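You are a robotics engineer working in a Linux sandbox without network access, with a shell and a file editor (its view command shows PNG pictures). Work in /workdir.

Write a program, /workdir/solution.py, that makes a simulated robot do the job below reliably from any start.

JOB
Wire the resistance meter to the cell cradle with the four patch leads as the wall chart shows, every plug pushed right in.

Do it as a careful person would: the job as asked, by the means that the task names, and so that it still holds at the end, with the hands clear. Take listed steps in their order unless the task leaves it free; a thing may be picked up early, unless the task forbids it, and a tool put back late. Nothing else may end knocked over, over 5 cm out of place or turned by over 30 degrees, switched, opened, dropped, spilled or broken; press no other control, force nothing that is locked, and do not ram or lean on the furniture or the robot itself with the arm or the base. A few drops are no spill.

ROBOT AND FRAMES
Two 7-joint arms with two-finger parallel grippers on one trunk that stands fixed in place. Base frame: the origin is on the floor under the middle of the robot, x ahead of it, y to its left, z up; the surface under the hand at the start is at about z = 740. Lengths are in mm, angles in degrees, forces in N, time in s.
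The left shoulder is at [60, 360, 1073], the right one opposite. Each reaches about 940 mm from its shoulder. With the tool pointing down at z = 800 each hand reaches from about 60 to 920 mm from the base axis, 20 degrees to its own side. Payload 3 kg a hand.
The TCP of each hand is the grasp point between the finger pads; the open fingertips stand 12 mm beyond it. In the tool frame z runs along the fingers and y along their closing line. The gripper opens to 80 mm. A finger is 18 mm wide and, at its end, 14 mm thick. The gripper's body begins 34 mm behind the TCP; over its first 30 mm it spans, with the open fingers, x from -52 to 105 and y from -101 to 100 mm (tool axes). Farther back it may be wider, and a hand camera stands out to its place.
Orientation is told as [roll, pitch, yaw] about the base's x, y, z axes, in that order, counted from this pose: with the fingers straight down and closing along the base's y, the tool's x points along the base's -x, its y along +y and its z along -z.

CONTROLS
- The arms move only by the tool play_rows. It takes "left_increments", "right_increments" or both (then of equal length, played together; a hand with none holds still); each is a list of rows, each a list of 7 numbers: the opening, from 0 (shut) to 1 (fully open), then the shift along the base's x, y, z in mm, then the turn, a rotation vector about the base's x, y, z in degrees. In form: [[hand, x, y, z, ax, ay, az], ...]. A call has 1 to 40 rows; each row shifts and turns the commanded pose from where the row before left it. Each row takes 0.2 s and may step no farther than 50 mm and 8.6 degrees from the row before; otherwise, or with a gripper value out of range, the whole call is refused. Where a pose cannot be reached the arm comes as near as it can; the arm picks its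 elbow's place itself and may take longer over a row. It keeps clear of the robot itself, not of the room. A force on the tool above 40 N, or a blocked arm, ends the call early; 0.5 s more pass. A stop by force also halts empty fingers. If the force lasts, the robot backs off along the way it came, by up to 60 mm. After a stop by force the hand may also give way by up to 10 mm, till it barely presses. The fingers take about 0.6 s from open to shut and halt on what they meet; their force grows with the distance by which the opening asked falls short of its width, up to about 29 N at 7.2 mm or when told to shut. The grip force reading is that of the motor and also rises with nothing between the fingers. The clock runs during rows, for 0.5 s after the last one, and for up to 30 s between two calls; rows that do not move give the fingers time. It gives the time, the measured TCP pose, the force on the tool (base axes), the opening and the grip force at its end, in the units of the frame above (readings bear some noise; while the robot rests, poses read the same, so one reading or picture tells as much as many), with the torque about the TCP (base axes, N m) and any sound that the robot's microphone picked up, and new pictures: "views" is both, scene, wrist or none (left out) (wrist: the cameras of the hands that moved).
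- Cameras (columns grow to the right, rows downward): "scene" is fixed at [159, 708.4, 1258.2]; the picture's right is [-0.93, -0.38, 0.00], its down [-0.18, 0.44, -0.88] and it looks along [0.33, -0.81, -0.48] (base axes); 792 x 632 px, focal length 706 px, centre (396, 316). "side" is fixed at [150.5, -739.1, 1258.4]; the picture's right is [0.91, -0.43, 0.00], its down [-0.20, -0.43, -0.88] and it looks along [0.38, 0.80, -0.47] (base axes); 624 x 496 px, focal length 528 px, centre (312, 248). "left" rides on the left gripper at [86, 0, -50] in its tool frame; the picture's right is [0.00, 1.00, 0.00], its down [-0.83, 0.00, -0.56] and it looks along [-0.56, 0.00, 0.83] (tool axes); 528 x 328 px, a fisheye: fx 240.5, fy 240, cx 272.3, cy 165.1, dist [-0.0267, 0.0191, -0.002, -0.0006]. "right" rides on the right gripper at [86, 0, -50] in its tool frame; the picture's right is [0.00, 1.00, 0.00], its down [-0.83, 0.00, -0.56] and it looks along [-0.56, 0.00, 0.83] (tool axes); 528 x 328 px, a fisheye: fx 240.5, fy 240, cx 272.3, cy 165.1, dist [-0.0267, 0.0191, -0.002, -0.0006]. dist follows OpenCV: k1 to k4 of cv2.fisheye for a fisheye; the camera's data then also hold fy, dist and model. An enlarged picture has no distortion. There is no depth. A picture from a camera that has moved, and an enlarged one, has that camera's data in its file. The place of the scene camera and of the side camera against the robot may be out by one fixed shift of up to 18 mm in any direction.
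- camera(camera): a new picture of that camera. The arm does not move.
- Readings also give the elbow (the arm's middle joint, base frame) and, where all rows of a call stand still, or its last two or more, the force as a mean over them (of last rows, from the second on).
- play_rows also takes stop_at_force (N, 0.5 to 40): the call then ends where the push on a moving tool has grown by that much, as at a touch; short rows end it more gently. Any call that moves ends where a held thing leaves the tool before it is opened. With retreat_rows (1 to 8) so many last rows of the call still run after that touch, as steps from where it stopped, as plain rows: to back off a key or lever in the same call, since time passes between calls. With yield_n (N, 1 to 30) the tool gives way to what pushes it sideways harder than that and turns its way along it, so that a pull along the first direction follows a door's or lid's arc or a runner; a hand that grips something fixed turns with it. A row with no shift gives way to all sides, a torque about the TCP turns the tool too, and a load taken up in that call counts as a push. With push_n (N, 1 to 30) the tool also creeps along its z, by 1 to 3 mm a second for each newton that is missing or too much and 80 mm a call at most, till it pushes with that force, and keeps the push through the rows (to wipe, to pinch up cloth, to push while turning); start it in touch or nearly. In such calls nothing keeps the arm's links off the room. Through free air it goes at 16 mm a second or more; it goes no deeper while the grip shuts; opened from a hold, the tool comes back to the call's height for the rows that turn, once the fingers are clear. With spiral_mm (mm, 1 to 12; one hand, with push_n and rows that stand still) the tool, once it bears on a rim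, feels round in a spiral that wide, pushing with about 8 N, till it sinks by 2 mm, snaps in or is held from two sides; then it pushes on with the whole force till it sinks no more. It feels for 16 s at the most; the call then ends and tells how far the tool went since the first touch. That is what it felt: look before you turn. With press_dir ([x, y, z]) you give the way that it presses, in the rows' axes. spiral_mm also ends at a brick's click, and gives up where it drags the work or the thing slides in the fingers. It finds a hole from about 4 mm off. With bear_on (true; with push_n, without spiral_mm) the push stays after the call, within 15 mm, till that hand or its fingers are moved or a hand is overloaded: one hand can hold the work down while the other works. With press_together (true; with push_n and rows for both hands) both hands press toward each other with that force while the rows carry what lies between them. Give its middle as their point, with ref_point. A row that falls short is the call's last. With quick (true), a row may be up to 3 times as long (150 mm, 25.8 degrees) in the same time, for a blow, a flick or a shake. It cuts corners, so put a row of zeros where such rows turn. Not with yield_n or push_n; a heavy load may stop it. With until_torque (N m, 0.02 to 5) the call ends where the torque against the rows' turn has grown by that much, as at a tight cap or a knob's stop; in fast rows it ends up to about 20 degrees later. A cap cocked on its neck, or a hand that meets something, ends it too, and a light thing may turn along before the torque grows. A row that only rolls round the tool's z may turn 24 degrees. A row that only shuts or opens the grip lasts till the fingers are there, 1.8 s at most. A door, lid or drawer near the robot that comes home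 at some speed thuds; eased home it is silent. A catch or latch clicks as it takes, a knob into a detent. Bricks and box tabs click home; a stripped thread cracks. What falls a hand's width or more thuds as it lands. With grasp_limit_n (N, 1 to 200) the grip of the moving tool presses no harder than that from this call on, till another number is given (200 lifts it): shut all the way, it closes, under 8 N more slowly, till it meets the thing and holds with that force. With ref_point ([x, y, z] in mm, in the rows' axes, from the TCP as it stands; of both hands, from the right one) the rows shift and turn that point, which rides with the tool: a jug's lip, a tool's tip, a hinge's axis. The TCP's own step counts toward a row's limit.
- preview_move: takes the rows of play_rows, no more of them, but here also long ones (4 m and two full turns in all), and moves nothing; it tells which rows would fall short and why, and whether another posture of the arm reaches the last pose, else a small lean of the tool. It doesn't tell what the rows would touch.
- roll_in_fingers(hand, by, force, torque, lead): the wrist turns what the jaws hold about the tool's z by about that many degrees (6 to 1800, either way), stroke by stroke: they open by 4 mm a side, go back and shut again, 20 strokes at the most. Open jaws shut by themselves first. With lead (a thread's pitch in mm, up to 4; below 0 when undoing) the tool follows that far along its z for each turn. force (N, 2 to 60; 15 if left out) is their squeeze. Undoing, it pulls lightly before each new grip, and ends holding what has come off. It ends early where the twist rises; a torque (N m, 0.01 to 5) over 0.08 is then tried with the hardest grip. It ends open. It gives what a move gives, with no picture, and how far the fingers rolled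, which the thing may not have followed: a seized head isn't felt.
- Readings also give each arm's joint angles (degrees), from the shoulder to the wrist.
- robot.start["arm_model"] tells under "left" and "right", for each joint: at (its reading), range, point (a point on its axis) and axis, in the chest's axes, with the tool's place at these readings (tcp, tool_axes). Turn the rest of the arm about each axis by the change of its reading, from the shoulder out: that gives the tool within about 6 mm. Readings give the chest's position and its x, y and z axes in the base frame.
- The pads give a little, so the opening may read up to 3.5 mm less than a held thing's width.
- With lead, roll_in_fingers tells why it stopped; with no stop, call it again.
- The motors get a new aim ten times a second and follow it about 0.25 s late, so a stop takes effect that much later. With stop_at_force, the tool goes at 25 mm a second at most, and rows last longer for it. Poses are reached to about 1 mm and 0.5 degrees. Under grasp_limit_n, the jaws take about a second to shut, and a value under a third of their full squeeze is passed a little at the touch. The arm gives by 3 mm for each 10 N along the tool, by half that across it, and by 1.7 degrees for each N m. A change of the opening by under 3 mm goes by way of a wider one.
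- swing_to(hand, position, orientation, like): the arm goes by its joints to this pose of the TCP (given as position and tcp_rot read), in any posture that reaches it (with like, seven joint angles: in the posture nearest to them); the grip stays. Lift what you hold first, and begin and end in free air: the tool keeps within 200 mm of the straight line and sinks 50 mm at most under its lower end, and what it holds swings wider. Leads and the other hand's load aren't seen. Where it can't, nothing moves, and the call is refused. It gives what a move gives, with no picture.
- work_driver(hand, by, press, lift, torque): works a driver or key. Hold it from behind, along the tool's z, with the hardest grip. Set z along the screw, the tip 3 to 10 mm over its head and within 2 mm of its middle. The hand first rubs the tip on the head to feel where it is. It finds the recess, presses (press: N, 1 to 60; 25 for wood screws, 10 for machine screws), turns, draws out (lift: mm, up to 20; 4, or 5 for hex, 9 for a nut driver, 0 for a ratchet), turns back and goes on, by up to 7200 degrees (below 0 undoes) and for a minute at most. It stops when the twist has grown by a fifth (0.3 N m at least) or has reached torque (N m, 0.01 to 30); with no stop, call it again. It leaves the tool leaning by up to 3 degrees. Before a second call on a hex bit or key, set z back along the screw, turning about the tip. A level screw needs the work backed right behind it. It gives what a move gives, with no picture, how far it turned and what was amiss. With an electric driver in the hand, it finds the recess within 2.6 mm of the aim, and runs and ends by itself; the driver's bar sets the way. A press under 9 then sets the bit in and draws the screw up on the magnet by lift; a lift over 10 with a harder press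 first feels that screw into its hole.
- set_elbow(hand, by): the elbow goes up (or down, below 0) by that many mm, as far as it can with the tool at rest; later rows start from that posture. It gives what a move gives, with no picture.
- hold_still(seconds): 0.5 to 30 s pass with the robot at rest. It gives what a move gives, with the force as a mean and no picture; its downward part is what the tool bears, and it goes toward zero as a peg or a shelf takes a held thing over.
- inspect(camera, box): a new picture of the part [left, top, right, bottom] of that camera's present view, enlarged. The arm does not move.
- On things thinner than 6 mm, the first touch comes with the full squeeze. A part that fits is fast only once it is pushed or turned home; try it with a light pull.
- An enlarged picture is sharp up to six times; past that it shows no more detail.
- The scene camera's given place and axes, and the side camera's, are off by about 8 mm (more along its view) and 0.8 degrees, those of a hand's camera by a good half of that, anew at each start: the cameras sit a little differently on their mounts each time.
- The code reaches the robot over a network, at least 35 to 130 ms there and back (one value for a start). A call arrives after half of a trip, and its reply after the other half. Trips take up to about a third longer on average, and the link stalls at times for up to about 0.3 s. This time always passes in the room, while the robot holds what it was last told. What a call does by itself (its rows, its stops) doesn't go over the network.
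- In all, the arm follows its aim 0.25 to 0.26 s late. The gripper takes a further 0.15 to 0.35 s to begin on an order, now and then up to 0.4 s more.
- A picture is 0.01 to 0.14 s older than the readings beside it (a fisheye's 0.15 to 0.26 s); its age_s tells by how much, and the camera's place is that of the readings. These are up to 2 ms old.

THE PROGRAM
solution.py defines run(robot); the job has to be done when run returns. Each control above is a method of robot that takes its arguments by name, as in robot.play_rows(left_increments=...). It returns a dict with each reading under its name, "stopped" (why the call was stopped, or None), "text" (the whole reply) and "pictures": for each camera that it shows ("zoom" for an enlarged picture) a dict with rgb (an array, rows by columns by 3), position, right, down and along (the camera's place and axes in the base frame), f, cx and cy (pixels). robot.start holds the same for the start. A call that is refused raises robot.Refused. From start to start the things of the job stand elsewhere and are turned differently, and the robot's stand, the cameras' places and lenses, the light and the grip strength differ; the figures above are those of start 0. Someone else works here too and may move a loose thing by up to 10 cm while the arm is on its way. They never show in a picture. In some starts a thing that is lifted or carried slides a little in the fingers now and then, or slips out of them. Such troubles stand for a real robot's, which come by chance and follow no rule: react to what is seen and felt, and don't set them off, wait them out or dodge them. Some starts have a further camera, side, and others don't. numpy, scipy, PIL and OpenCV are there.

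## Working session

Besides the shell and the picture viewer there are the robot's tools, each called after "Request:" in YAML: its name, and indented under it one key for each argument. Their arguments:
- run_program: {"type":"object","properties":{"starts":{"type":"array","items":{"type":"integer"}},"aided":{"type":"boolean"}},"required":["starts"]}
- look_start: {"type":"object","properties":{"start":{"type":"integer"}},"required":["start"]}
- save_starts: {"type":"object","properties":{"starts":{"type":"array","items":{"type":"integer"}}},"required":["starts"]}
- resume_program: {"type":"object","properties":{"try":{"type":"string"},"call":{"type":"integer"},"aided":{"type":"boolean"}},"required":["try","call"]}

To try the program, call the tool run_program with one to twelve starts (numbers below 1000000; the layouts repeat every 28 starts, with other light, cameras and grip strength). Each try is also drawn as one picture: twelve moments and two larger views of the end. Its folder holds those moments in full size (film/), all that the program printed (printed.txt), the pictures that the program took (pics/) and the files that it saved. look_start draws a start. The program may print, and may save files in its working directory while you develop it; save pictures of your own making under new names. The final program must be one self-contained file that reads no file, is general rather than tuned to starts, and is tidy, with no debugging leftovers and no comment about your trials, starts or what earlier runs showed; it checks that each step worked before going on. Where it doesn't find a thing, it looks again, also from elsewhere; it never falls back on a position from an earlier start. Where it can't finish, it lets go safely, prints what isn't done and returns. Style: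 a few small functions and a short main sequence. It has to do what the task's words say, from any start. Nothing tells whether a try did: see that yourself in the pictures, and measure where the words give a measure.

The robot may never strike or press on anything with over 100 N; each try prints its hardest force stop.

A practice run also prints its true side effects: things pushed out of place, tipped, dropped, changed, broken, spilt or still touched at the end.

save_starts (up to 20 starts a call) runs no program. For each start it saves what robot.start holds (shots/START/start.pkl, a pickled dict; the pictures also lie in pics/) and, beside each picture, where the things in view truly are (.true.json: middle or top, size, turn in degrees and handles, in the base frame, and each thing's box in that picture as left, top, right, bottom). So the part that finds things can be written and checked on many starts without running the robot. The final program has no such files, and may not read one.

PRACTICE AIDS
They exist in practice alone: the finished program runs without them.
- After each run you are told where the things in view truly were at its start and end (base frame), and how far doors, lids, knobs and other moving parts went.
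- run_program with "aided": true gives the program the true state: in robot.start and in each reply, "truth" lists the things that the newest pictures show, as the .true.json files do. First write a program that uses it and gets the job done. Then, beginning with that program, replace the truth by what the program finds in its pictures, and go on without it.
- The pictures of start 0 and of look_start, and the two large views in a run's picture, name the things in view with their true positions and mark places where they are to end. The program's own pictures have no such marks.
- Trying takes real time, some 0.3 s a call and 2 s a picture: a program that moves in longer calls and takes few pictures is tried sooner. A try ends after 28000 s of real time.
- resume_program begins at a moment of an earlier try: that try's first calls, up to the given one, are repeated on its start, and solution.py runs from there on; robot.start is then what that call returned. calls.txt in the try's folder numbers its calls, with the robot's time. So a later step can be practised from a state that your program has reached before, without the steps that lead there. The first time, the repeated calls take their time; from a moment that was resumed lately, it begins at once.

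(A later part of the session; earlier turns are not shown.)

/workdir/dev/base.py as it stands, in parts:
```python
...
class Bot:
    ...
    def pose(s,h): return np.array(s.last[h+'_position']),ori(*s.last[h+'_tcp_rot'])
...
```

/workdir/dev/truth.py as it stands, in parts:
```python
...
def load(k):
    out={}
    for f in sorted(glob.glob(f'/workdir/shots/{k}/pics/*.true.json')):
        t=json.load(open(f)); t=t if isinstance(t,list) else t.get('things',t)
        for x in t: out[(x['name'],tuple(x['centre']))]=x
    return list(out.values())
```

View /tmp/m1.png

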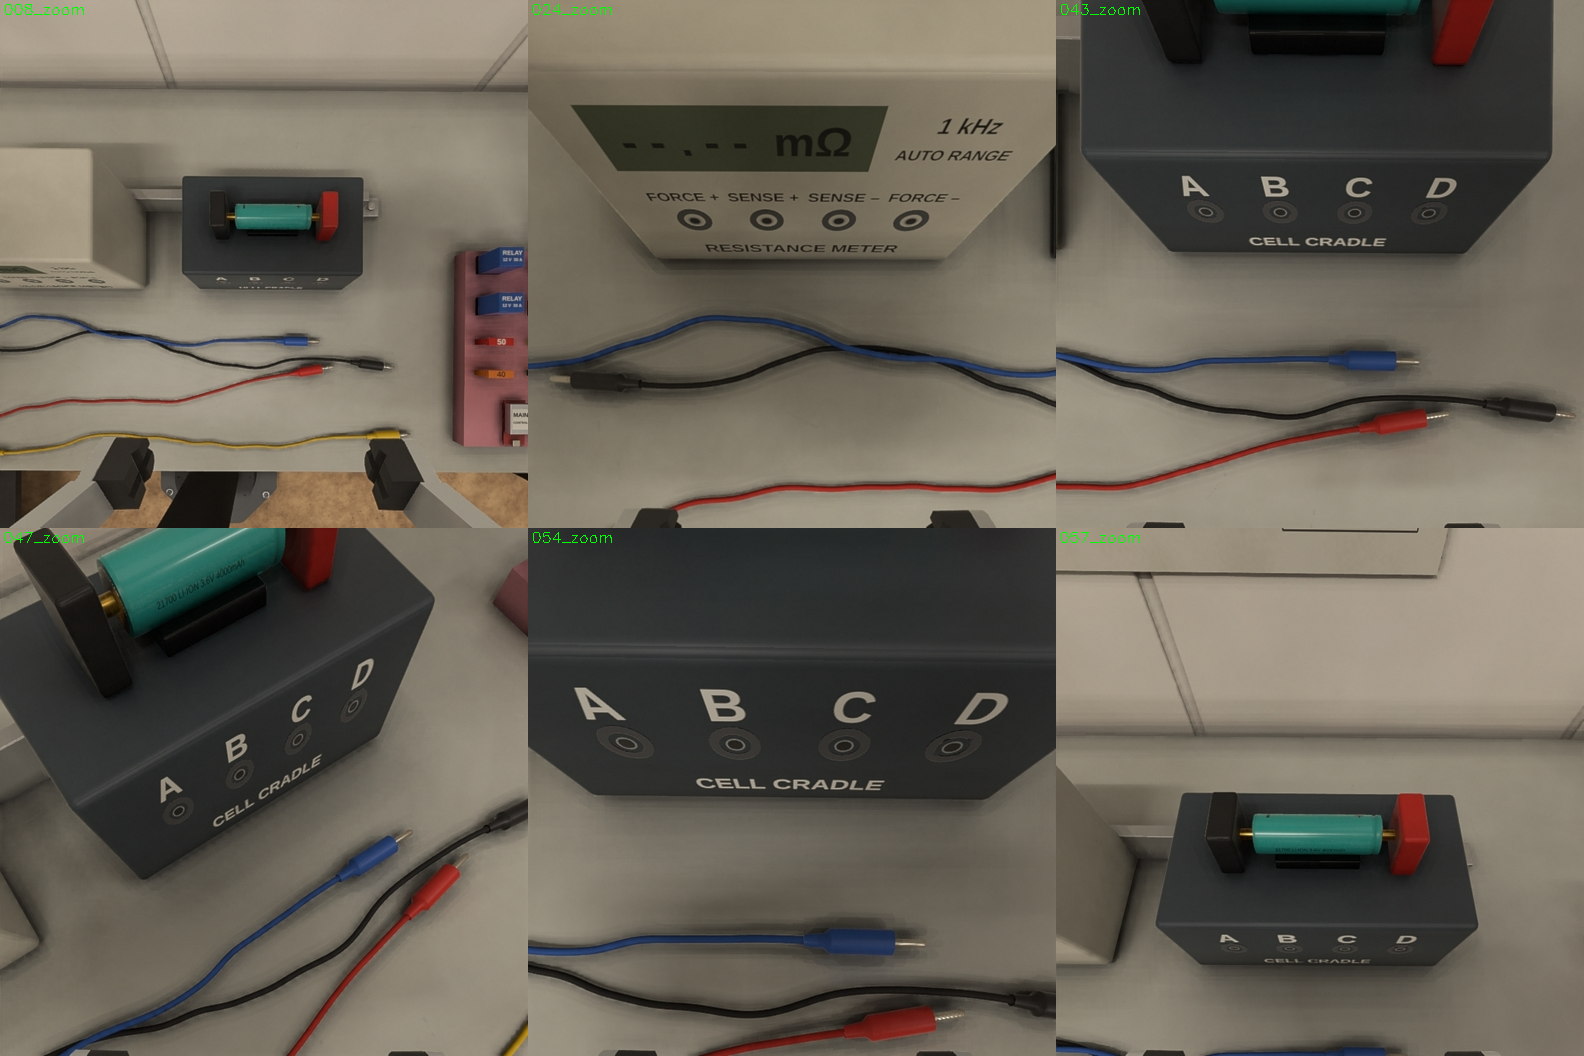

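```bash
cd /workdir; sed -n 74,80p runs/009_start0/calls.txt | cut -c1-300; cat > dev/t1.py <<'E'
import pickle,numpy as np,cv2
L=pickle.load(open('/workdir/runs/009_start0/log.pkl','rb'))
T=L[0][2]['truth']
for t in L[0][2]['truth']+L[2][2]['truth']:
    if t['name'] in('resistance meter','cell cradle'): print(t)
def project(p,P):
    d=P-p['position']; z=d@p['along']
    return np.stack([p['cx']+p['f']*(d@p['right'])/z,p['cy']+p['f']*(d@p['down'])/z],-1)
out=[]
for tag,c,r,last in L:
    if tag=='cal' and 'zoom' in r['pictures']:
        p=r['pictures']['zoom']; y0=70 if c=='left' else -180
        u,v=np.meshgrid(np.arange(-95,95,.25),np.arange(-50,40,.25))
        P=np.stack([u*0+535,y0-u,785-v],-1); m=project(p,P).astype(np.float32)
        out.append(cv2.remap(p['rgb'],m[...,0],m[...,1],cv2.INTER_CUBIC)[...,::-1])
im=np.vstack([np.hstack([out[i],out[i+5]]) for i in (0,1,3)]); cv2.imwrite('/tmp/m1.png',im)
print(L[-1][3]['text'])
E
python3 dev/t1.py
```

```text
74 69.8 s camera
75 69.9 s camera
76 71.1 s hold_still
77 73.2 s play_rows
78 73.2 s camera
79 73.3 s camera
80 76.1 s play_rows
{'name': 'cell cradle', 'centre': [585.0, -180.0, 795.0], 'size': [184.0, 100.0, 110.0], 'yaw': -90.0, 'tilt': 0, 'foot_top_z': [740.0, 850.0]}
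{'name': 'resistance meter', 'centre': [585.0, 70.0, 797.0], 'size': [184.0, 100.0, 115.0], 'yaw': -90.0, 'tilt': 0, 'foot_top_z': [740.0, 855.0]}
{'name': 'cell cradle', 'centre': [585.0, -180.0, 795.0], 'size': [184.0, 100.0, 110.0], 'yaw': -90.0, 'tilt': 0, 'foot_top_z': [740.0, 850.0]}
{'name': 'resistance meter', 'centre': [585.0, 70.0, 797.0], 'size': [184.0, 100.0, 115.0], 'yaw': -90.0, 'tilt': 0, 'foot_top_z': [740.0, 855.0]}
t: 84.3
left_position: [411.6, 335.6, 850.9]
left_tcp_rot: [0.0, 33.9, -88.1]
left_wrist_force: [-1.0, -0.7, 0.0]
left_mean force: [0.44, -0.11, -0.49]
left_torque: [-0.01, 0.01, 0.0]
left_finger_gap: 10.5
left_finger_force: 29.7
left_joint angles: [-7.5, 2.0, 21.8, 155.3, -49.6, 45.8, -31.1]
left_elbow: [149.5, 340.7, 1383.8]
right_position: [418.9, -329.4, 999.3]
right_tcp_rot: [0.3, 34.0, 140.5]
right_wrist_force: [0.0, -0.2, 0.2]
right_mean force: [0.1, -0.2, -0.12]
right_torque: [0.03, 0.0, -0.01]
right_finger_gap: 80.1
right_finger_force: 0.1
right_joint angles: [-116.5, 53.4, 130.4, 165.7, -80.0, 68.9, -73.7]
right_elbow: [17.0, -584.7, 1305.0]
left joints allow a turn about the tool's z of: [170.0, -150.0]
chest position: [-0.1, -0.1, 1073.0]
chest axes: [[1.0, 0.0, 0.0], [0.0, 1.0, 0.0], [0.0, 0.0, 1.0]]
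```

View /tmp/m1.png

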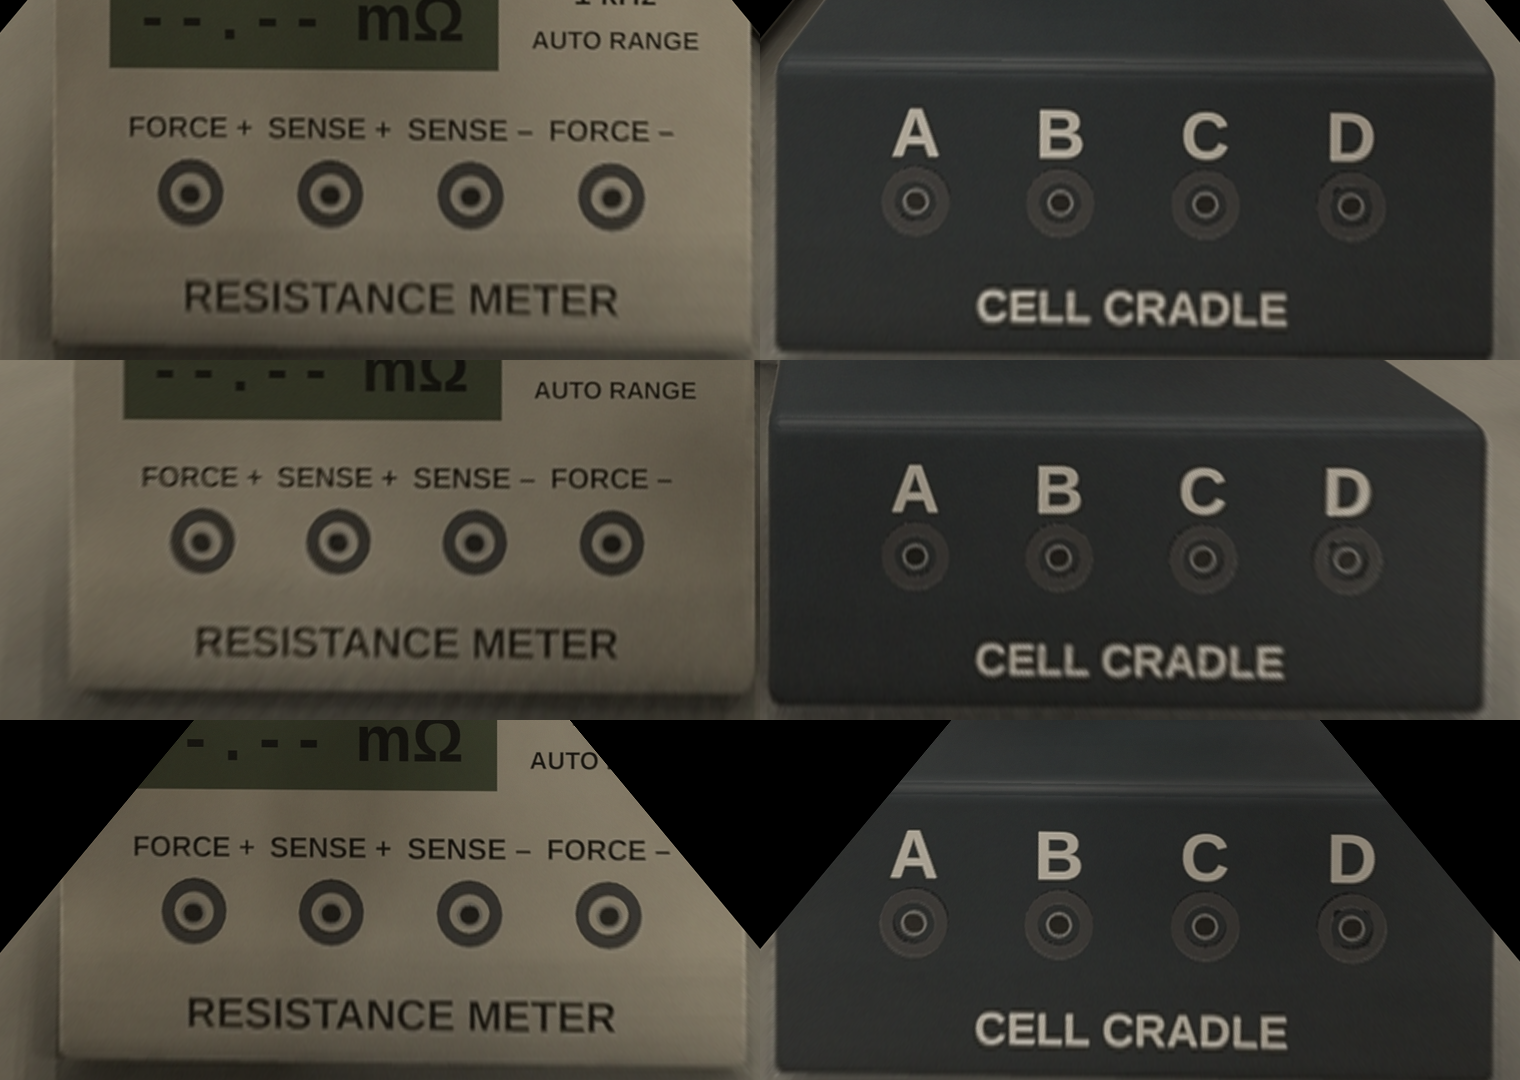

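```bash
cd /workdir/dev; cat > kin.py <<'E'
import pickle,numpy as np
from scipy.spatial.transform import Rotation as Rot
from scipy.optimize import least_squares
S=pickle.load(open('/workdir/shots/0/start.pkl','rb')); M=S['arm_model']; CH=np.array(S['chest position'])
def axes(psi,th): return Rot.from_euler('yz',[th,psi-180],degrees=True).as_matrix()@np.diag([-1.,1,-1])
def fk(h,q):
    m=M[h]; R=np.eye(3); t=np.zeros(3); pts=[]
    for a,p,w,x in zip(m['at'],m['point'],m['axis'],q):
        p=np.array(p); pts.append(R@p+t+CH); r=Rot.from_rotvec(np.array(w)*np.radians(x-a)).as_matrix()
        t=R@(p-r@p)+t; R=R@r
    return R@np.array(m['tcp'])+t+CH, R@np.array(m['tool_axes']).T, np.array(pts)
def ik(h,pose,q0=None):
    lim=np.array(M[h]['range']); Rt=axes(*pose[3:])
    q0=np.array([10,5,20,145,-60,40,-40.]) if q0 is None else q0
    def f(q):
        p,R,_=fk(h,q); return np.r_[p-pose[:3],200*Rot.from_matrix(R@Rt.T).as_rotvec(),.01*(q[0]-5),.01*(q[2]-20)]
    r=least_squares(f,q0,bounds=(lim[:,0],lim[:,1])); return np.round(r.x).astype(int),round(float(np.linalg.norm(r.fun[:6])),1)
if __name__=='__main__':
    for p in([420,170,1000,0,34],[400,200,1000,0,20],[400,200,1000,20,20],[420,200,1000,0,15],[345,170,850,0,34],[375,224,800,0,34],[375,224,795,0,34],[335,134,795,0,34],[335,250,860,-30,25],[365,80,830,35,45],[405,170,880,0,55],[280,312,756,90,34],[280,400,810,90,34],[280,400,850,90,34],[280,312,850,45,34],[340,300,810,45,34],[340,250,810,0,34],[350,80,900,0,45],[300,130,850,0,34],[280,330,756,90,0],[280,330,850,90,0],[450,330,850,-90,20]):
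        print(p,*ik('left',np.array(p,float)))
E
python3 kin.py
```

```text
[420, 170, 1000, 0, 34] [   7  -29   21  168  -31   11 -122] 0.0
[400, 200, 1000, 0, 20] [   8  -35   23  168    6   27 -156] 0.0
[400, 200, 1000, 20, 20] [   9  -33   23  165   -5   33 -126] 0.0
[420, 200, 1000, 0, 15] [   6  -29   21  162    7   32 -159] 0.0
[345, 170, 850, 0, 34] [   9   -4   23  163 -119   18  -32] 0.0
[375, 224, 800, 0, 34] [   3    8   18  159 -143   24  -18] 0.0
[375, 224, 795, 0, 34] [   4    9   18  159 -144   25  -17] 0.0
[335, 134, 795, 0, 34] [  12   11   27  158 -121   30  -23] 0.0
[335, 250, 860, -30, 25] [  70  -10  -60  161 -164    0  -37] 0.0
[365, 80, 830, 35, 45] [ 20  16  35 146 -76  57 -25] 0.0
[405, 170, 880, 0, 55] [  11   -5   26  163 -131   38  -18] 0.0
[280, 312, 756, 90, 34] [  3  15  18 166 -71  38   2] 0.0
[280, 400, 810, 90, 34] [ 82 -33 -88 174 -90  67 -12] 4.3
[280, 400, 850, 90, 34] [ 77 -65 -84 174 -90  99 -17] 13.7
[280, 312, 850, 45, 34] [ -49  -54   81  172 -114  -22   13] 0.0
[340, 300, 810, 45, 34] [   1    0   16  169 -101   30  -20] 0.0
[340, 250, 810, 0, 34] [   3    1   18  166 -148   23  -12] 0.0
[350, 80, 900, 0, 45] [ 17  -8  32 159 -98  29 -39] 0.0
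[300, 130, 850, 0, 34] [  15   -7   30  166 -104   21  -34] 0.0
[280, 330, 756, 90, 0] [ -10   18   -1  161 -126    0   25] 0.0
[280, 330, 850, 90, 0] [ -48  -91   94  174   90   94 -132] 24.7
[450, 330, 850, -90, 20] [ -32   27   25  125 -164  -33 -113] 4.7
```

```bash
cd /workdir/dev; cat > p1_core.py <<'E'
"""Wire the resistance meter to the cell cradle with the four patch leads.

Lengths are in mm, angles in degrees, forces in N, all in the base frame.
A hand's pose is (x, y, z, heading, lean): the heading is the way its camera
side faces, and the lean tips the hand back from there.
"""
import cv2
import numpy as np
from scipy.optimize import least_squares
from scipy.spatial.transform import Rotation

TABLE = 740.0
UP = np.array([0.0, 0.0, 1.0])


class Trouble(Exception):
    """A step did not work."""


# ---------------------------------------------------------------- geometry

def towards(heading):
    return np.array([np.cos(np.radians(heading)), np.sin(np.radians(heading)), 0.0])


def wrap(angle, middle=0.0):
    return (angle - middle + 180) % 360 - 180 + middle


def tool_axes(heading, lean, roll=0.0):
    turn = Rotation.from_euler("xyz", [roll, lean, heading - 180], degrees=True)
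    return turn.as_matrix() @ np.diag([-1.0, 1.0, -1.0])


def lattice(*spans):
    """All combinations of the given coordinates, one point a row."""
    return np.stack(np.meshgrid(*spans, indexing="ij"), -1).reshape(-1, len(spans)).astype(float)


class View:
    """An enlarged picture, its camera's place corrected by a mount error."""

    def __init__(self, picture, mount):
        self.picture = picture
        self.rgb = np.asarray(picture["rgb"], np.float32)
        given = np.array([picture[k] for k in ("right", "down", "along")], float).T
        given = Rotation.from_matrix(given).as_matrix()
        self.origin = np.array(picture["position"], float) + given @ mount[:3]
        self.axes = given @ Rotation.from_rotvec(mount[3:], degrees=True).as_matrix()
        self.focal = picture["f"]
        self.middle = np.array([picture["cx"], picture["cy"]], float)

    def pixel(self, points):
        local = (points - self.origin) @ self.axes
        return self.middle + self.focal * local[..., :2] / np.maximum(local[..., 2:], 1.0)

    def on_level(self, pixels, height):
        """Where the rays through these pixels meet a level plane."""
        flat = (np.asarray(pixels, float) - self.middle) / self.focal
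        rays = np.concatenate([flat, np.ones_like(flat[..., :1])], -1) @ self.axes.T
        return self.origin + rays * (height - self.origin[2]) / rays[..., 2:]

    def sample(self, points, image=None):
        """The picture's values at a grid of points, zero outside it."""
        where = self.pixel(points).astype(np.float32)
        return cv2.remap(self.rgb if image is None else image, where, None, cv2.INTER_LINEAR)


class Arm:
    """One arm with its gripper and camera; keeps track of the commanded pose."""

    def __init__(self, robot, name):
        self.robot, self.name = robot, name
        self.side = 1 if name == "left" else -1
        self.reply = robot.start
        self.opening = 80.0
        self.mount = np.zeros(6)
        self.aim = self.pose

    def read(self, key):
        return np.array(self.reply[f"{self.name}_{key}"], float)

    @property
    def pose(self):
        _, lean, yaw = self.read("tcp_rot")
        return np.r_[self.read("position"), wrap(yaw + 180, 60 * self.side), lean]

    @property
    def axes(self):
        roll, lean, yaw = self.read("tcp_rot")
        return tool_axes(yaw + 180, lean, roll)

    def rows(self, poses, step):
        """The rows that lead through the poses, and the last pose in full."""
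        rows, last = [], self.aim
        for pose in poses:
            pose = np.r_[pose, last[len(pose):]]
            change = pose - last
            count = np.ceil(max(np.linalg.norm(change[:3]) / step, np.hypot(*change[3:]) / 8, 1))
            way = np.linspace(last, pose, int(count) + 1)
            for a, b in zip(way, way[1:]):
                turn = Rotation.from_matrix(tool_axes(*b[3:]) @ tool_axes(*a[3:]).T)
                rows.append([self.opening / 80, *(b - a)[:3], *turn.as_rotvec(degrees=True)])
            last = pose
        return [[float(v) for v in row] for row in rows], last

    def move(self, *poses, step=40, rest=2, **options):
        """Go through the poses; true if the last one was reached without a stop."""
        rows, goal = self.rows(poses, step)
        rows += [[self.opening / 80, 0, 0, 0, 0, 0, 0]] * rest
        for first in range(0, len(rows), 40):
            part = {f"{self.name}_increments": rows[first:first + 40]}
            self.reply = self.robot.play_rows(**part, **options)
            if self.reply["stopped"]:
                break
        miss = self.pose - goal
        reached = (not self.reply["stopped"] and np.linalg.norm(miss[:3]) < 8
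                   and abs(wrap(miss[3])) < 4 and abs(miss[4]) < 4)
        self.aim = goal if reached else self.pose
        return reached

    def shift(self, change, **options):
        return self.move(self.aim[:len(change)] + change, **options)

    def grip(self, opening):
        self.opening = opening
        self.move(self.aim, rest=0)

    def look(self, box):
        reply = self.robot.inspect(camera=self.name, box=list(box))
        return View(reply["pictures"]["zoom"], self.mount)
E
cat > rec.py <<'E'


# ---- development recorder (not part of the final program)
import pickle as _pk, time as _tm
class Rec:
    def __init__(s,robot):
        s._r=robot; s.start=robot.start; s.Refused=robot.Refused; s.items=[]; s.n=0; s.last=robot.start; s.tag=''; s.truth=robot.start.get('truth')
    def __getattr__(s,name):
        f=getattr(s._r,name)
        def call(**k):
            import sys
            fr=sys._getframe(1); st=[]
            while fr and len(st)<6: st.append(fr.f_code.co_name); fr=fr.f_back
            st='<'.join(x for x in st if x not in('move','shift','look','call','<lambda>','run','_run','<listcomp>','<genexpr>'))[:50]
            r=f(**k); s.n+=1
            if 'left_position' in r: s.last=r
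            if r.get('truth'): s.truth=r['truth']
            if r.get('pictures'):
                s.items.append(dict(n=s.n,tag=s.tag,st=st,cam=k.get('camera'),box=k.get('box'),pic=list(r['pictures'].values())[0],truth=r.get('truth'),last={a:b for a,b in s.last.items() if a not in('pictures','truth','text','arm_model')}))
                say(f'#{s.n} pic {k.get("camera")} {st}')
            elif 'left_position' in r:
                for h in('left','right'):
                    if h+'_increments' in k or k.get('hand')==h or name=='hold_still':
                        ro=r[h+'_tcp_rot']; hd=[x for x in r['text'].split('\n') if 'heard' in x]
                        say(f"#{s.n} t{r['t']:.0f} {h[0]} {r[h+'_position']} h{(ro[2]+360)%360-180 if 0 else (ro[2]+360+90)%360-270:.1f} l{ro[1]} F{np.round(r.get(h+'_mean force',r[h+'_wrist_force']),1).tolist()} g{r[h+'_finger_gap']} q{np.round(r[h+'_joint angles']).astype(int).tolist()} {st}",hd or '',('STOP '+r['stopped'][:70]) if r['stopped'] else '')
            elif name=='preview_move' and 'every row' not in r['text']: say(f'#{s.n} preview',r['text'][:200])
            return r
        return call
    def save(s): _pk.dump(s.items,open('log.pkl','wb'))
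_LOG=open('log.txt','w')
def say(*a): print(*a,file=_LOG,flush=True)
def thing(t,name): return [x for x in t if x['name']==name]
_run=run
def run(robot):
    r=Rec(robot)
    try: _run(r)
    finally: r.save()
E
sed -i 's/h{(ro\[2\]+360)%360-180 if 0 else (ro\[2\]+360+90)%360-270:.1f}/h{(ro[2]+360)%360-180:.1f}/' rec.py
cat > e8.py <<'E'
def run(robot):
    L,R=Arm(robot,'left'),Arm(robot,'right'); T={}
    robot.tag='survey'
    for a in(L,R): a.move([410,200*a.side,1000,0,18])
    for a in(L,R):
        a.look([112,10,432,230])
        for x in robot.truth: T[x['name'],tuple(x['centre'])]=x
    T=list(T.values())
    for a,n in((L,'resistance meter'),(R,'cell cradle')):
        o=R if a is L else L; o.move([430,330*o.side,1000,40*o.side,20])
        c=np.array(thing(T,n)[0]['centre']); s=a.side; x,y=c[0]-50,c[1]; robot.tag='cal'
        for q in([x-120,y,880,0,34],[x-105,y-s*90,830,s*35,45],[x-110,y+s*50,840,-s*25,25],[x-110,y,800,0,34]):
            a.move(q,rest=3); a.look([132,0,412,170])
        a.move([x-110,y,880]); robot.tag='hover'
        for col in(('black','yellow') if s>0 else ('black','blue','red')):
            p=max(thing(T,col+' banana plug'),key=lambda p:p['centre'][1]*s); h=wrap(p['yaw']+90*s,90*s)
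            g=np.array(p['centre'])-8*towards(h)
            z=806 if g[0]<x-115 else 875
            a.move([max(g[0],380),g[1],880,h,34],[g[0],g[1],z]); a.look([192,110,352,270])
            a.move([max(g[0],380),g[1],880])
        a.move([410,200*a.side,1000,0,18])
E
cat p1_core.py e8.py rec.py > ../solution.py; python3 -c "import ast;ast.parse(open('../solution.py').read())"
```

```text
(no output)
```

Request:
run_program:
  starts: [29,34,35,36,40,45]
  aided: true

```text
start 29: the program ran to its end; ended at 69 s after 41 calls; force stops 0; side effects: none; picture: runs/010_start29/film.png
truly, at the start (base frame, mm): red patch lead middle [426.0, 15.0, 743.0]; red banana plug middle [396.0, 271.0, 746.0], turned 6.0 degrees; red banana plug middle [476.0, -237.0, 746.0], turned 17.0 degrees; yellow patch lead middle [287.0, 1.0, 742.0]; yellow banana plug middle [279.0, 259.0, 746.0], turned 1.0 degrees; yellow banana plug middle [291.0, -259.0, 746.0], turned 1.0 degrees; blue patch lead middle [455.0, -98.0, 742.0]; blue banana plug middle [461.0, 161.0, 746.0], turned -2.0 degrees; blue banana plug middle [445.0, -357.0, 746.0], turned -2.0 degrees; black patch lead middle [323.0, -83.0, 742.0]; black banana plug middle [293.0, 174.0, 746.0], turned 9.0 degrees; black banana plug middle [349.0, -341.0, 746.0], turned 6.0 degrees; cell cradle middle [535.0, -180.0, 795.0], turned -90.0 degrees; resistance meter middle [535.0, 70.0, 797.0], turned -90.0 degrees; blue relay middle [513.0, -443.0, 773.0], turned -90.0 degrees; blue relay middle [463.0, -443.0, 773.0], turned -90.0 degrees
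truly, at the end (base frame, mm): red patch lead middle [426.0, 15.0, 743.0]; red banana plug middle [396.0, 271.0, 746.0], turned 6.0 degrees; red banana plug middle [476.0, -237.0, 746.0], turned 17.0 degrees; yellow patch lead middle [287.0, 1.0, 742.0]; yellow banana plug middle [279.0, 259.0, 746.0], turned 1.0 degrees; yellow banana plug middle [291.0, -259.0, 746.0], turned 1.0 degrees; blue patch lead middle [455.0, -98.0, 742.0]; blue banana plug middle [461.0, 161.0, 746.0], turned -2.0 degrees; blue banana plug middle [445.0, -357.0, 746.0], turned -2.0 degrees; black patch lead middle [323.0, -83.0, 742.0]; black banana plug middle [293.0, 174.0, 746.0], turned 9.0 degrees; black banana plug middle [349.0, -341.0, 746.0], turned 6.0 degrees; cell cradle middle [535.0, -180.0, 795.0], turned -90.0 degrees; blue relay middle [463.0, -443.0, 773.0], turned -90.0 degrees; red blade fuse middle [420.0, -443.0, 765.0], turned -90.0 degrees; orange blade fuse middle [383.0, -443.0, 765.0], turned -90.0 degrees

start 34: the program ran to its end; ended at 65 s after 41 calls; force stops 0; side effects: none; picture: runs/010_start34/film.png
truly, at the start (base frame, mm): red patch lead middle [400.0, -72.0, 742.0]; red banana plug middle [398.0, 187.0, 746.0], turned 0.0 degrees; red banana plug middle [399.0, -331.0, 746.0], turned 0.0 degrees; yellow patch lead middle [353.0, 20.0, 743.0]; yellow banana plug middle [384.0, 274.0, 746.0], turned -7.0 degrees; yellow banana plug middle [313.0, -233.0, 746.0], turned -13.0 degrees; blue patch lead middle [496.0, 49.0, 742.0]; blue banana plug middle [539.0, 304.0, 746.0], turned -10.0 degrees; blue banana plug middle [450.0, -207.0, 746.0], turned -10.0 degrees; black patch lead middle [331.0, -59.0, 743.0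]; black banana plug middle [335.0, 199.0, 746.0], turned -2.0 degrees; black banana plug middle [321.0, -316.0, 746.0], turned -3.0 degrees; cell cradle middle [535.0, -180.0, 795.0], turned -90.0 degrees; resistance meter middle [535.0, 70.0, 798.0], turned -90.0 degrees; blue relay middle [463.0, -443.0, 773.0], turned -90.0 degrees; blue relay middle [513.0, -443.0, 773.0], turned -90.0 degrees
truly, at the end (base frame, mm): red patch lead middle [400.0, -72.0, 742.0]; red banana plug middle [398.0, 187.0, 746.0], turned 0.0 degrees; red banana plug middle [399.0, -331.0, 746.0], turned 0.0 degrees; yellow patch lead middle [353.0, 20.0, 743.0]; yellow banana plug middle [384.0, 274.0, 746.0], turned -7.0 degrees; yellow banana plug middle [313.0, -233.0, 746.0], turned -13.0 degrees; blue patch lead middle [496.0, 49.0, 742.0]; blue banana plug middle [539.0, 304.0, 746.0], turned -10.0 degrees; blue banana plug middle [450.0, -207.0, 746.0], turned -10.0 degrees; black patch lead middle [331.0, -59.0, 743.0]; black banana plug middle [335.0, 199.0, 746.0], turned -2.0 degrees; black banana plug middle [321.0, -316.0, 746.0], turned -3.0 degrees; cell cradle middle [535.0, -180.0, 795.0], turned -90.0 degrees; red blade fuse middle [420.0, -443.0, 765.0], turned -90.0 degrees; blue relay middle [463.0, -443.0, 773.0], turned -90.0 degrees; orange blade fuse middle [383.0, -443.0, 765.0], turned -90.0 degrees

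start 35: the program ran to its end; ended at 63 s after 41 calls; force stops 0; side effects: none; picture: runs/010_start35/film.png
truly, at the start (base frame, mm): red patch lead middle [443.0, 31.0, 742.0]; red banana plug middle [499.0, 283.0, 746.0], turned -12.0 degrees; red banana plug middle [380.0, -219.0, 746.0], turned -13.0 degrees; yellow patch lead middle [366.0, 57.0, 742.0]; yellow banana plug middle [406.0, 313.0, 746.0], turned -9.0 degrees; yellow banana plug middle [321.0, -198.0, 746.0], turned -9.0 degrees; blue patch lead middle [454.0, 62.0, 744.0]; blue banana plug middle [454.0, 318.0, 746.0], turned 2.0 degrees; blue banana plug middle [456.0, -186.0, 746.0], turned -22.0 degrees; black patch lead middle [462.0, -85.0, 743.0]; black banana plug middle [442.0, 168.0, 746.0], turned 6.0 degrees; black banana plug middle [456.0, -342.0, 746.0], turned 0.0 degrees; cell cradle middle [535.0, -180.0, 795.0], turned -90.0 degrees; resistance meter middle [535.0, 70.0, 797.0], turned -90.0 degrees; blue relay middle [513.0, -443.0, 773.0], turned -90.0 degrees; blue relay middle [463.0, -443.0, 773.0], turned -90.0 degrees
truly, at the end (base frame, mm): red patch lead middle [443.0, 31.0, 742.0]; red banana plug middle [499.0, 283.0, 746.0], turned -12.0 degrees; red banana plug middle [380.0, -219.0, 746.0], turned -13.0 degrees; yellow patch lead middle [366.0, 57.0, 742.0]; yellow banana plug middle [406.0, 313.0, 746.0], turned -9.0 degrees; yellow banana plug middle [321.0, -198.0, 746.0], turned -9.0 degrees; blue patch lead middle [454.0, 62.0, 744.0]; blue banana plug middle [454.0, 318.0, 746.0], turned 2.0 degrees; blue banana plug middle [456.0, -186.0, 746.0], turned -22.0 degrees; black patch lead middle [462.0, -85.0, 743.0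]; black banana plug middle [442.0, 168.0, 746.0], turned 6.0 degrees; black banana plug middle [456.0, -342.0, 746.0], turned 0.0 degrees; cell cradle middle [535.0, -180.0, 795.0], turned -90.0 degrees; blue relay middle [463.0, -443.0, 773.0], turned -90.0 degrees; red blade fuse middle [420.0, -443.0, 765.0], turned -90.0 degrees; orange blade fuse middle [383.0, -443.0, 765.0], turned -90.0 degrees

start 36: the program ran to its end; ended at 66 s after 41 calls; force stops 0; side effects: none; picture: runs/010_start36/film.png
truly, at the start (base frame, mm): red patch lead middle [400.0, 70.0, 742.0]; red banana plug middle [416.0, 328.0, 746.0], turned -4.0 degrees; red banana plug middle [380.0, -189.0, 746.0], turned -4.0 degrees; yellow patch lead middle [281.0, 56.0, 742.0]; yellow banana plug middle [283.0, 314.0, 746.0], turned -1.0 degrees; yellow banana plug middle [275.0, -204.0, 746.0], turned -1.0 degrees; blue patch lead middle [467.0, -24.0, 742.0]; blue banana plug middle [433.0, 232.0, 746.0], turned 7.0 degrees; blue banana plug middle [496.0, -281.0, 746.0], turned 14.0 degrees; black patch lead middle [349.0, -38.0, 742.0]; black banana plug middle [342.0, 220.0, 746.0], turned 1.0 degrees; black banana plug middle [352.0, -297.0, 746.0], turned 1.0 degrees; resistance meter middle [535.0, 120.0, 797.0], turned -90.0 degrees; cell cradle middle [502.0, -118.0, 795.0], turned -81.0 degrees; blue relay middle [513.0, -393.0, 773.0], turned -90.0 degrees; blue relay middle [463.0, -393.0, 773.0], turned -90.0 degrees
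truly, at the end (base frame, mm): red patch lead middle [400.0, 70.0, 742.0]; red banana plug middle [416.0, 328.0, 746.0], turned -4.0 degrees; red banana plug middle [380.0, -189.0, 746.0], turned -4.0 degrees; yellow patch lead middle [281.0, 56.0, 742.0]; yellow banana plug middle [283.0, 314.0, 746.0], turned -1.0 degrees; yellow banana plug middle [275.0, -204.0, 746.0], turned -1.0 degrees; blue patch lead middle [467.0, -24.0, 742.0]; blue banana plug middle [433.0, 232.0, 746.0], turned 7.0 degrees; blue banana plug middle [496.0, -281.0, 746.0], turned 14.0 degrees; black patch lead middle [349.0, -38.0, 742.0]; black banana plug middle [342.0, 220.0, 746.0], turned 1.0 degrees; black banana plug middle [352.0, -297.0, 746.0], turned 1.0 degrees; cell cradle middle [502.0, -118.0, 795.0], turned -81.0 degrees; blue relay middle [463.0, -393.0, 773.0], turned -90.0 degrees; red blade fuse middle [420.0, -393.0, 765.0], turned -90.0 degrees; orange blade fuse middle [383.0, -393.0, 765.0], turned -90.0 degrees

start 40: the program crashed; ended at 42 s after 22 calls; force stops 0; side effects: none; picture: runs/010_start40/film.png
truly, at the start (base frame, mm): red patch lead middle [357.0, 136.0, 742.0]; red banana plug middle [324.0, 393.0, 746.0], turned 7.0 degrees; red banana plug middle [387.0, -121.0, 746.0], turned 7.0 degrees; yellow patch lead middle [283.0, 23.0, 742.0]; yellow banana plug middle [277.0, 282.0, 746.0], turned 1.0 degrees; yellow banana plug middle [286.0, -236.0, 746.0], turned 1.0 degrees; blue patch lead middle [463.0, 24.0, 742.0]; blue banana plug middle [451.0, 282.0, 746.0], turned 2.0 degrees; blue banana plug middle [472.0, -235.0, 746.0], turned 3.0 degrees; black patch lead middle [416.0, 64.0, 742.0]; black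 banana plug middle [420.0, 323.0, 746.0], turned -1.0 degrees; black banana plug middle [409.0, -195.0, 746.0], turned -1.0 degrees; cell cradle middle [499.0, -58.0, 795.0], turned -95.0 degrees; resistance meter middle [535.0, 170.0, 797.0], turned -90.0 degrees; blue relay middle [513.0, -343.0, 773.0], turned -90.0 degrees; blue relay middle [463.0, -343.0, 773.0], turned -90.0 degrees
truly, at the end (base frame, mm): red patch lead middle [357.0, 136.0, 742.0]; red banana plug middle [324.0, 393.0, 746.0], turned 7.0 degrees; red banana plug middle [387.0, -121.0, 746.0], turned 7.0 degrees; yellow patch lead middle [283.0, 23.0, 742.0]; yellow banana plug middle [277.0, 282.0, 746.0], turned 1.0 degrees; yellow banana plug middle [286.0, -236.0, 746.0], turned 1.0 degrees; blue patch lead middle [463.0, 24.0, 742.0]; blue banana plug middle [451.0, 282.0, 746.0], turned 2.0 degrees; blue banana plug middle [472.0, -235.0, 746.0], turned 3.0 degrees; black patch lead middle [416.0, 64.0, 742.0]; black banana plug middle [420.0, 323.0, 746.0], turned -1.0 degrees; black banana plug middle [409.0, -195.0, 746.0], turned -1.0 degrees; blue relay middle [463.0, -343.0, 773.0], turned -90.0 degrees; red blade fuse middle [420.0, -343.0, 765.0], turned -90.0 degrees; orange blade fuse middle [383.0, -343.0, 765.0], turned -90.0 degrees; blue relay middle [513.0, -343.0, 773.0], turned -90.0 degrees
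Traceback (most recent call last):
  File "solution.py", line 188, in run
    try: _run(r)
         ~~~~^^^
  File "solution.py", line 142, in run
    c=np.array(thing(T,n)[0]['centre']); s=a.side; x,y=c[0]-50,c[1]; robot.tag='cal'
               ~~~~~~~~~~^^^
IndexError: list index out of range

start 45: the program ran to its end; ended at 65 s after 41 calls; force stops 0; side effects: none; picture: runs/010_start45/film.png
truly, at the start (base frame, mm): red patch lead middle [421.0, 86.0, 742.0]; red banana plug middle [442.0, 344.0, 746.0], turned -5.0 degrees; red banana plug middle [396.0, -172.0, 746.0], turned -5.0 degrees; yellow patch lead middle [355.0, 120.0, 742.0]; yellow banana plug middle [397.0, 373.0, 746.0], turned -9.0 degrees; yellow banana plug middle [320.0, -133.0, 746.0], turned -1.0 degrees; blue patch lead middle [468.0, -62.0, 743.0]; blue banana plug middle [400.0, 183.0, 746.0], turned 27.0 degrees; blue banana plug middle [499.0, -318.0, 746.0], turned 6.0 degrees; black patch lead middle [309.0, -1.0, 744.0]; black banana plug middle [338.0, 249.0, 746.0], turned -1.0 degrees; black banana plug middle [306.0, -248.0, 746.0], turned 17.0 degrees; resistance meter middle [535.0, 120.0, 797.0], turned -90.0 degrees; cell cradle middle [493.0, -127.0, 795.0], turned -90.0 degrees; blue relay middle [513.0, -393.0, 773.0], turned -90.0 degrees
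truly, at the end (base frame, mm): red patch lead middle [421.0, 86.0, 742.0]; red banana plug middle [442.0, 344.0, 746.0], turned -5.0 degrees; red banana plug middle [396.0, -172.0, 746.0], turned -5.0 degrees; yellow patch lead middle [355.0, 120.0, 742.0]; yellow banana plug middle [397.0, 373.0, 746.0], turned -9.0 degrees; yellow banana plug middle [320.0, -133.0, 746.0], turned -1.0 degrees; blue patch lead middle [468.0, -62.0, 743.0]; blue banana plug middle [400.0, 183.0, 746.0], turned 27.0 degrees; blue banana plug middle [499.0, -318.0, 746.0], turned 6.0 degrees; black patch lead middle [309.0, -1.0, 744.0]; black banana plug middle [338.0, 249.0, 746.0], turned -1.0 degrees; black banana plug middle [306.0, -248.0, 746.0], turned 17.0 degrees; cell cradle middle [493.0, -127.0, 795.0], turned -90.0 degrees; blue relay middle [463.0, -393.0, 773.0], turned -90.0 degrees; red blade fuse middle [420.0, -393.0, 765.0], turned -90.0 degrees; orange blade fuse middle [383.0, -393.0, 765.0], turned -90.0 degrees
```

```bash
cd /workdir/dev; cat > data.py <<'E'
import pickle,glob,numpy as np,cv2
def log(name): return pickle.load(open(glob.glob(f'/workdir/runs/{name}/log.pkl')[0],'rb'))
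def grid(ims,cols,out='/tmp/m1.png',scale=1,rgb=True):
    H=max(i.shape[0] for i in ims);W=max(i.shape[1] for i in ims); rows=-(-len(ims)//cols); M=np.zeros((H*rows,W*cols,3),np.uint8)
    for k,i in enumerate(ims):
        if i.ndim==2: i=np.dstack([i]*3)
        r,c=divmod(k,cols); M[r*H:r*H+i.shape[0],c*W:c*W+i.shape[1]]=np.clip(i,0,255)
    if scale!=1: M=cv2.resize(M,None,fx=scale,fy=scale,interpolation=cv2.INTER_AREA)
    cv2.imwrite(out,M[...,::-1] if rgb else M)
E
python3 -c "
from data import *
ims=[]
for k in (29,34,35,36,40,45): ims+=[i['pic']['rgb'][60:] for i in log(f'010_start{k}') if i['tag']=='survey']
grid(ims,4,scale=.72)"; cut -c1-150 ../runs/010_start45/log.txt | grep -v pic
```

```text
#1 t6 l [411.3, 200.8, 1000.6] h-0.1 l18.0 F[-0.3, -0.2, -0.2] g80.0 q[33, -30, -8, 164, -23, 31, -137] <module><_run_code<_run_module_as_main  
#2 t11 r [409.8, -201.4, 1002.8] h0.2 l18.0 F[-0.1, 0.1, 0.1] g80.1 q[28, -30, -3, 165, -18, 31, -140] <module><_run_code<_run_module_as_main  
#5 t14 r [430.6, -330.9, 1000.5] h-39.9 l20.0 F[0.0, -0.3, 0.0] g80.1 q[7, -32, 1, 165, -25, 36, -113] <module><_run_code<_run_module_as_main  
#6 t16 l [367.2, 120.5, 881.4] h0.2 l34.0 F[0.2, -0.3, -0.2] g80.0 q[-6, -7, 42, 159, -98, 15, -48] <module><_run_code<_run_module_as_main  
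#8 t18 l [381.3, 29.3, 831.3] h35.0 l45.1 F[0.2, 0.1, -0.1] g80.0 q[11, 27, 48, 136, -78, 67, -27] <module><_run_code<_run_module_as_main  
#10 t21 l [375.9, 169.6, 840.0] h-25.1 l24.9 F[-0.2, 0.6, 0.1] g80.0 q[-17, 8, 38, 152, -139, 4, -47] <module><_run_code<_run_module_as_main  
#12 t23 l [375.8, 121.2, 800.8] h-0.1 l34.0 F[0.1, 0.0, -0.2] g80.0 q[-7, 16, 43, 153, -119, 32, -33] <module><_run_code<_run_module_as_main  
#14 t24 l [377.7, 121.3, 881.3] h-0.2 l34.1 F[-0.3, -0.1, 1.0] g80.0 q[-9, -5, 44, 158, -99, 16, -49] <module><_run_code<_run_module_as_main  
#15 t28 l [338.7, 242.2, 808.0] h89.1 l34.0 F[-0.4, -0.4, -0.3] g80.0 q[-11, 10, 42, 157, -51, 48, -13] <module><_run_code<_run_module_as_main  
#17 t30 l [380.8, 242.2, 882.4] h89.1 l34.0 F[0.1, 0.1, 0.6] g80.0 q[-12, -4, 44, 155, -33, 52, -33] <module><_run_code<_run_module_as_main  
#18 t32 l [396.6, 365.7, 875.8] h81.0 l34.0 F[-0.1, -0.2, 0.1] g80.0 q[-22, -10, 32, 164, -52, 38, -44] <module><_run_code<_run_module_as_main  
#20 t33 l [396.6, 365.5, 881.3] h81.0 l34.0 F[-0.1, 0.1, -0.3] g80.0 q[-21, -11, 32, 164, -50, 38, -45] <module><_run_code<_run_module_as_main  
#21 t36 l [411.2, 201.4, 1000.4] h0.1 l18.1 F[0.2, -0.4, 0.4] g80.0 q[29, -30, -5, 164, -20, 30, -139] <module><_run_code<_run_module_as_main  
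#22 t38 l [430.6, 331.1, 1000.1] h40.1 l20.0 F[0.3, 0.5, 0.1] g80.0 q[7, -32, 1, 165, -25, 36, -113] <module><_run_code<_run_module_as_main  
#23 t41 r [321.0, -127.3, 881.6] h0.1 l34.2 F[-0.6, 0.1, -0.4] g80.1 q[12, -13, 29, 166, -95, 16, -47] <module><_run_code<_run_module_as_main  
#25 t43 r [336.5, -38.3, 831.1] h-34.5 l44.8 F[0.3, 0.3, -0.3] g80.1 q[24, 19, 38, 142, -72, 61, -25] <module><_run_code<_run_module_as_main  
#27 t46 r [333.2, -176.9, 841.0] h24.8 l24.9 F[-0.1, -0.6, 0.0] g80.1 q[3, 1, 24, 157, -152, 3, -26] <module><_run_code<_run_module_as_main  
#29 t48 r [333.4, -127.8, 801.1] h0.3 l33.8 F[0.1, 0.1, -0.2] g80.1 q[11, 10, 29, 158, -119, 29, -26] <module><_run_code<_run_module_as_main  
#31 t50 r [331.5, -128.9, 880.4] h0.1 l34.1 F[-0.5, 0.2, 0.6] g80.1 q[11, -11, 28, 165, -98, 16, -46] <module><_run_code<_run_module_as_main  
#32 t53 r [303.2, -242.0, 805.4] h-72.8 l34.1 F[-0.6, -0.2, -0.3] g80.1 q[10, 4, 27, 165, -58, 41, -16] <module><_run_code<_run_module_as_main  
#34 t55 r [380.2, -241.0, 879.4] h-72.9 l34.1 F[0.0, 0.2, 0.8] g80.1 q[8, -6, 24, 159, -44, 46, -38] <module><_run_code<_run_module_as_main  
#35 t57 r [497.5, -311.3, 876.4] h-83.9 l34.0 F[-0.3, -0.3, 0.2] g80.1 q[0, 8, 16, 142, -50, 49, -40] <module><_run_code<_run_module_as_main  
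#37 t58 r [498.2, -310.4, 881.0] h-83.9 l34.0 F[-0.1, 0.0, -0.0] g80.1 q[0, 7, 16, 142, -50, 50, -41] <module><_run_code<_run_module_as_main  
#38 t60 r [395.2, -163.6, 877.2] h-94.8 l34.1 F[0.3, 0.4, -0.3] g80.1 q[12, 8, 27, 141, -31, 62, -23] <module><_run_code<_run_module_as_main  
#40 t61 r [395.5, -164.0, 882.2] h-94.8 l34.1 F[0.1, -0.2, -0.1] g80.1 q[12, 7, 27, 141, -30, 62, -24] <module><_run_code<_run_module_as_main  
#41 t65 r [409.0, -201.5, 999.7] h0.0 l18.0 F[-0.1, -0.1, 0.2] g80.1 q[30, -30, -6, 165, -21, 30, -138] <module><_run_code<_run_module_as_main  
```

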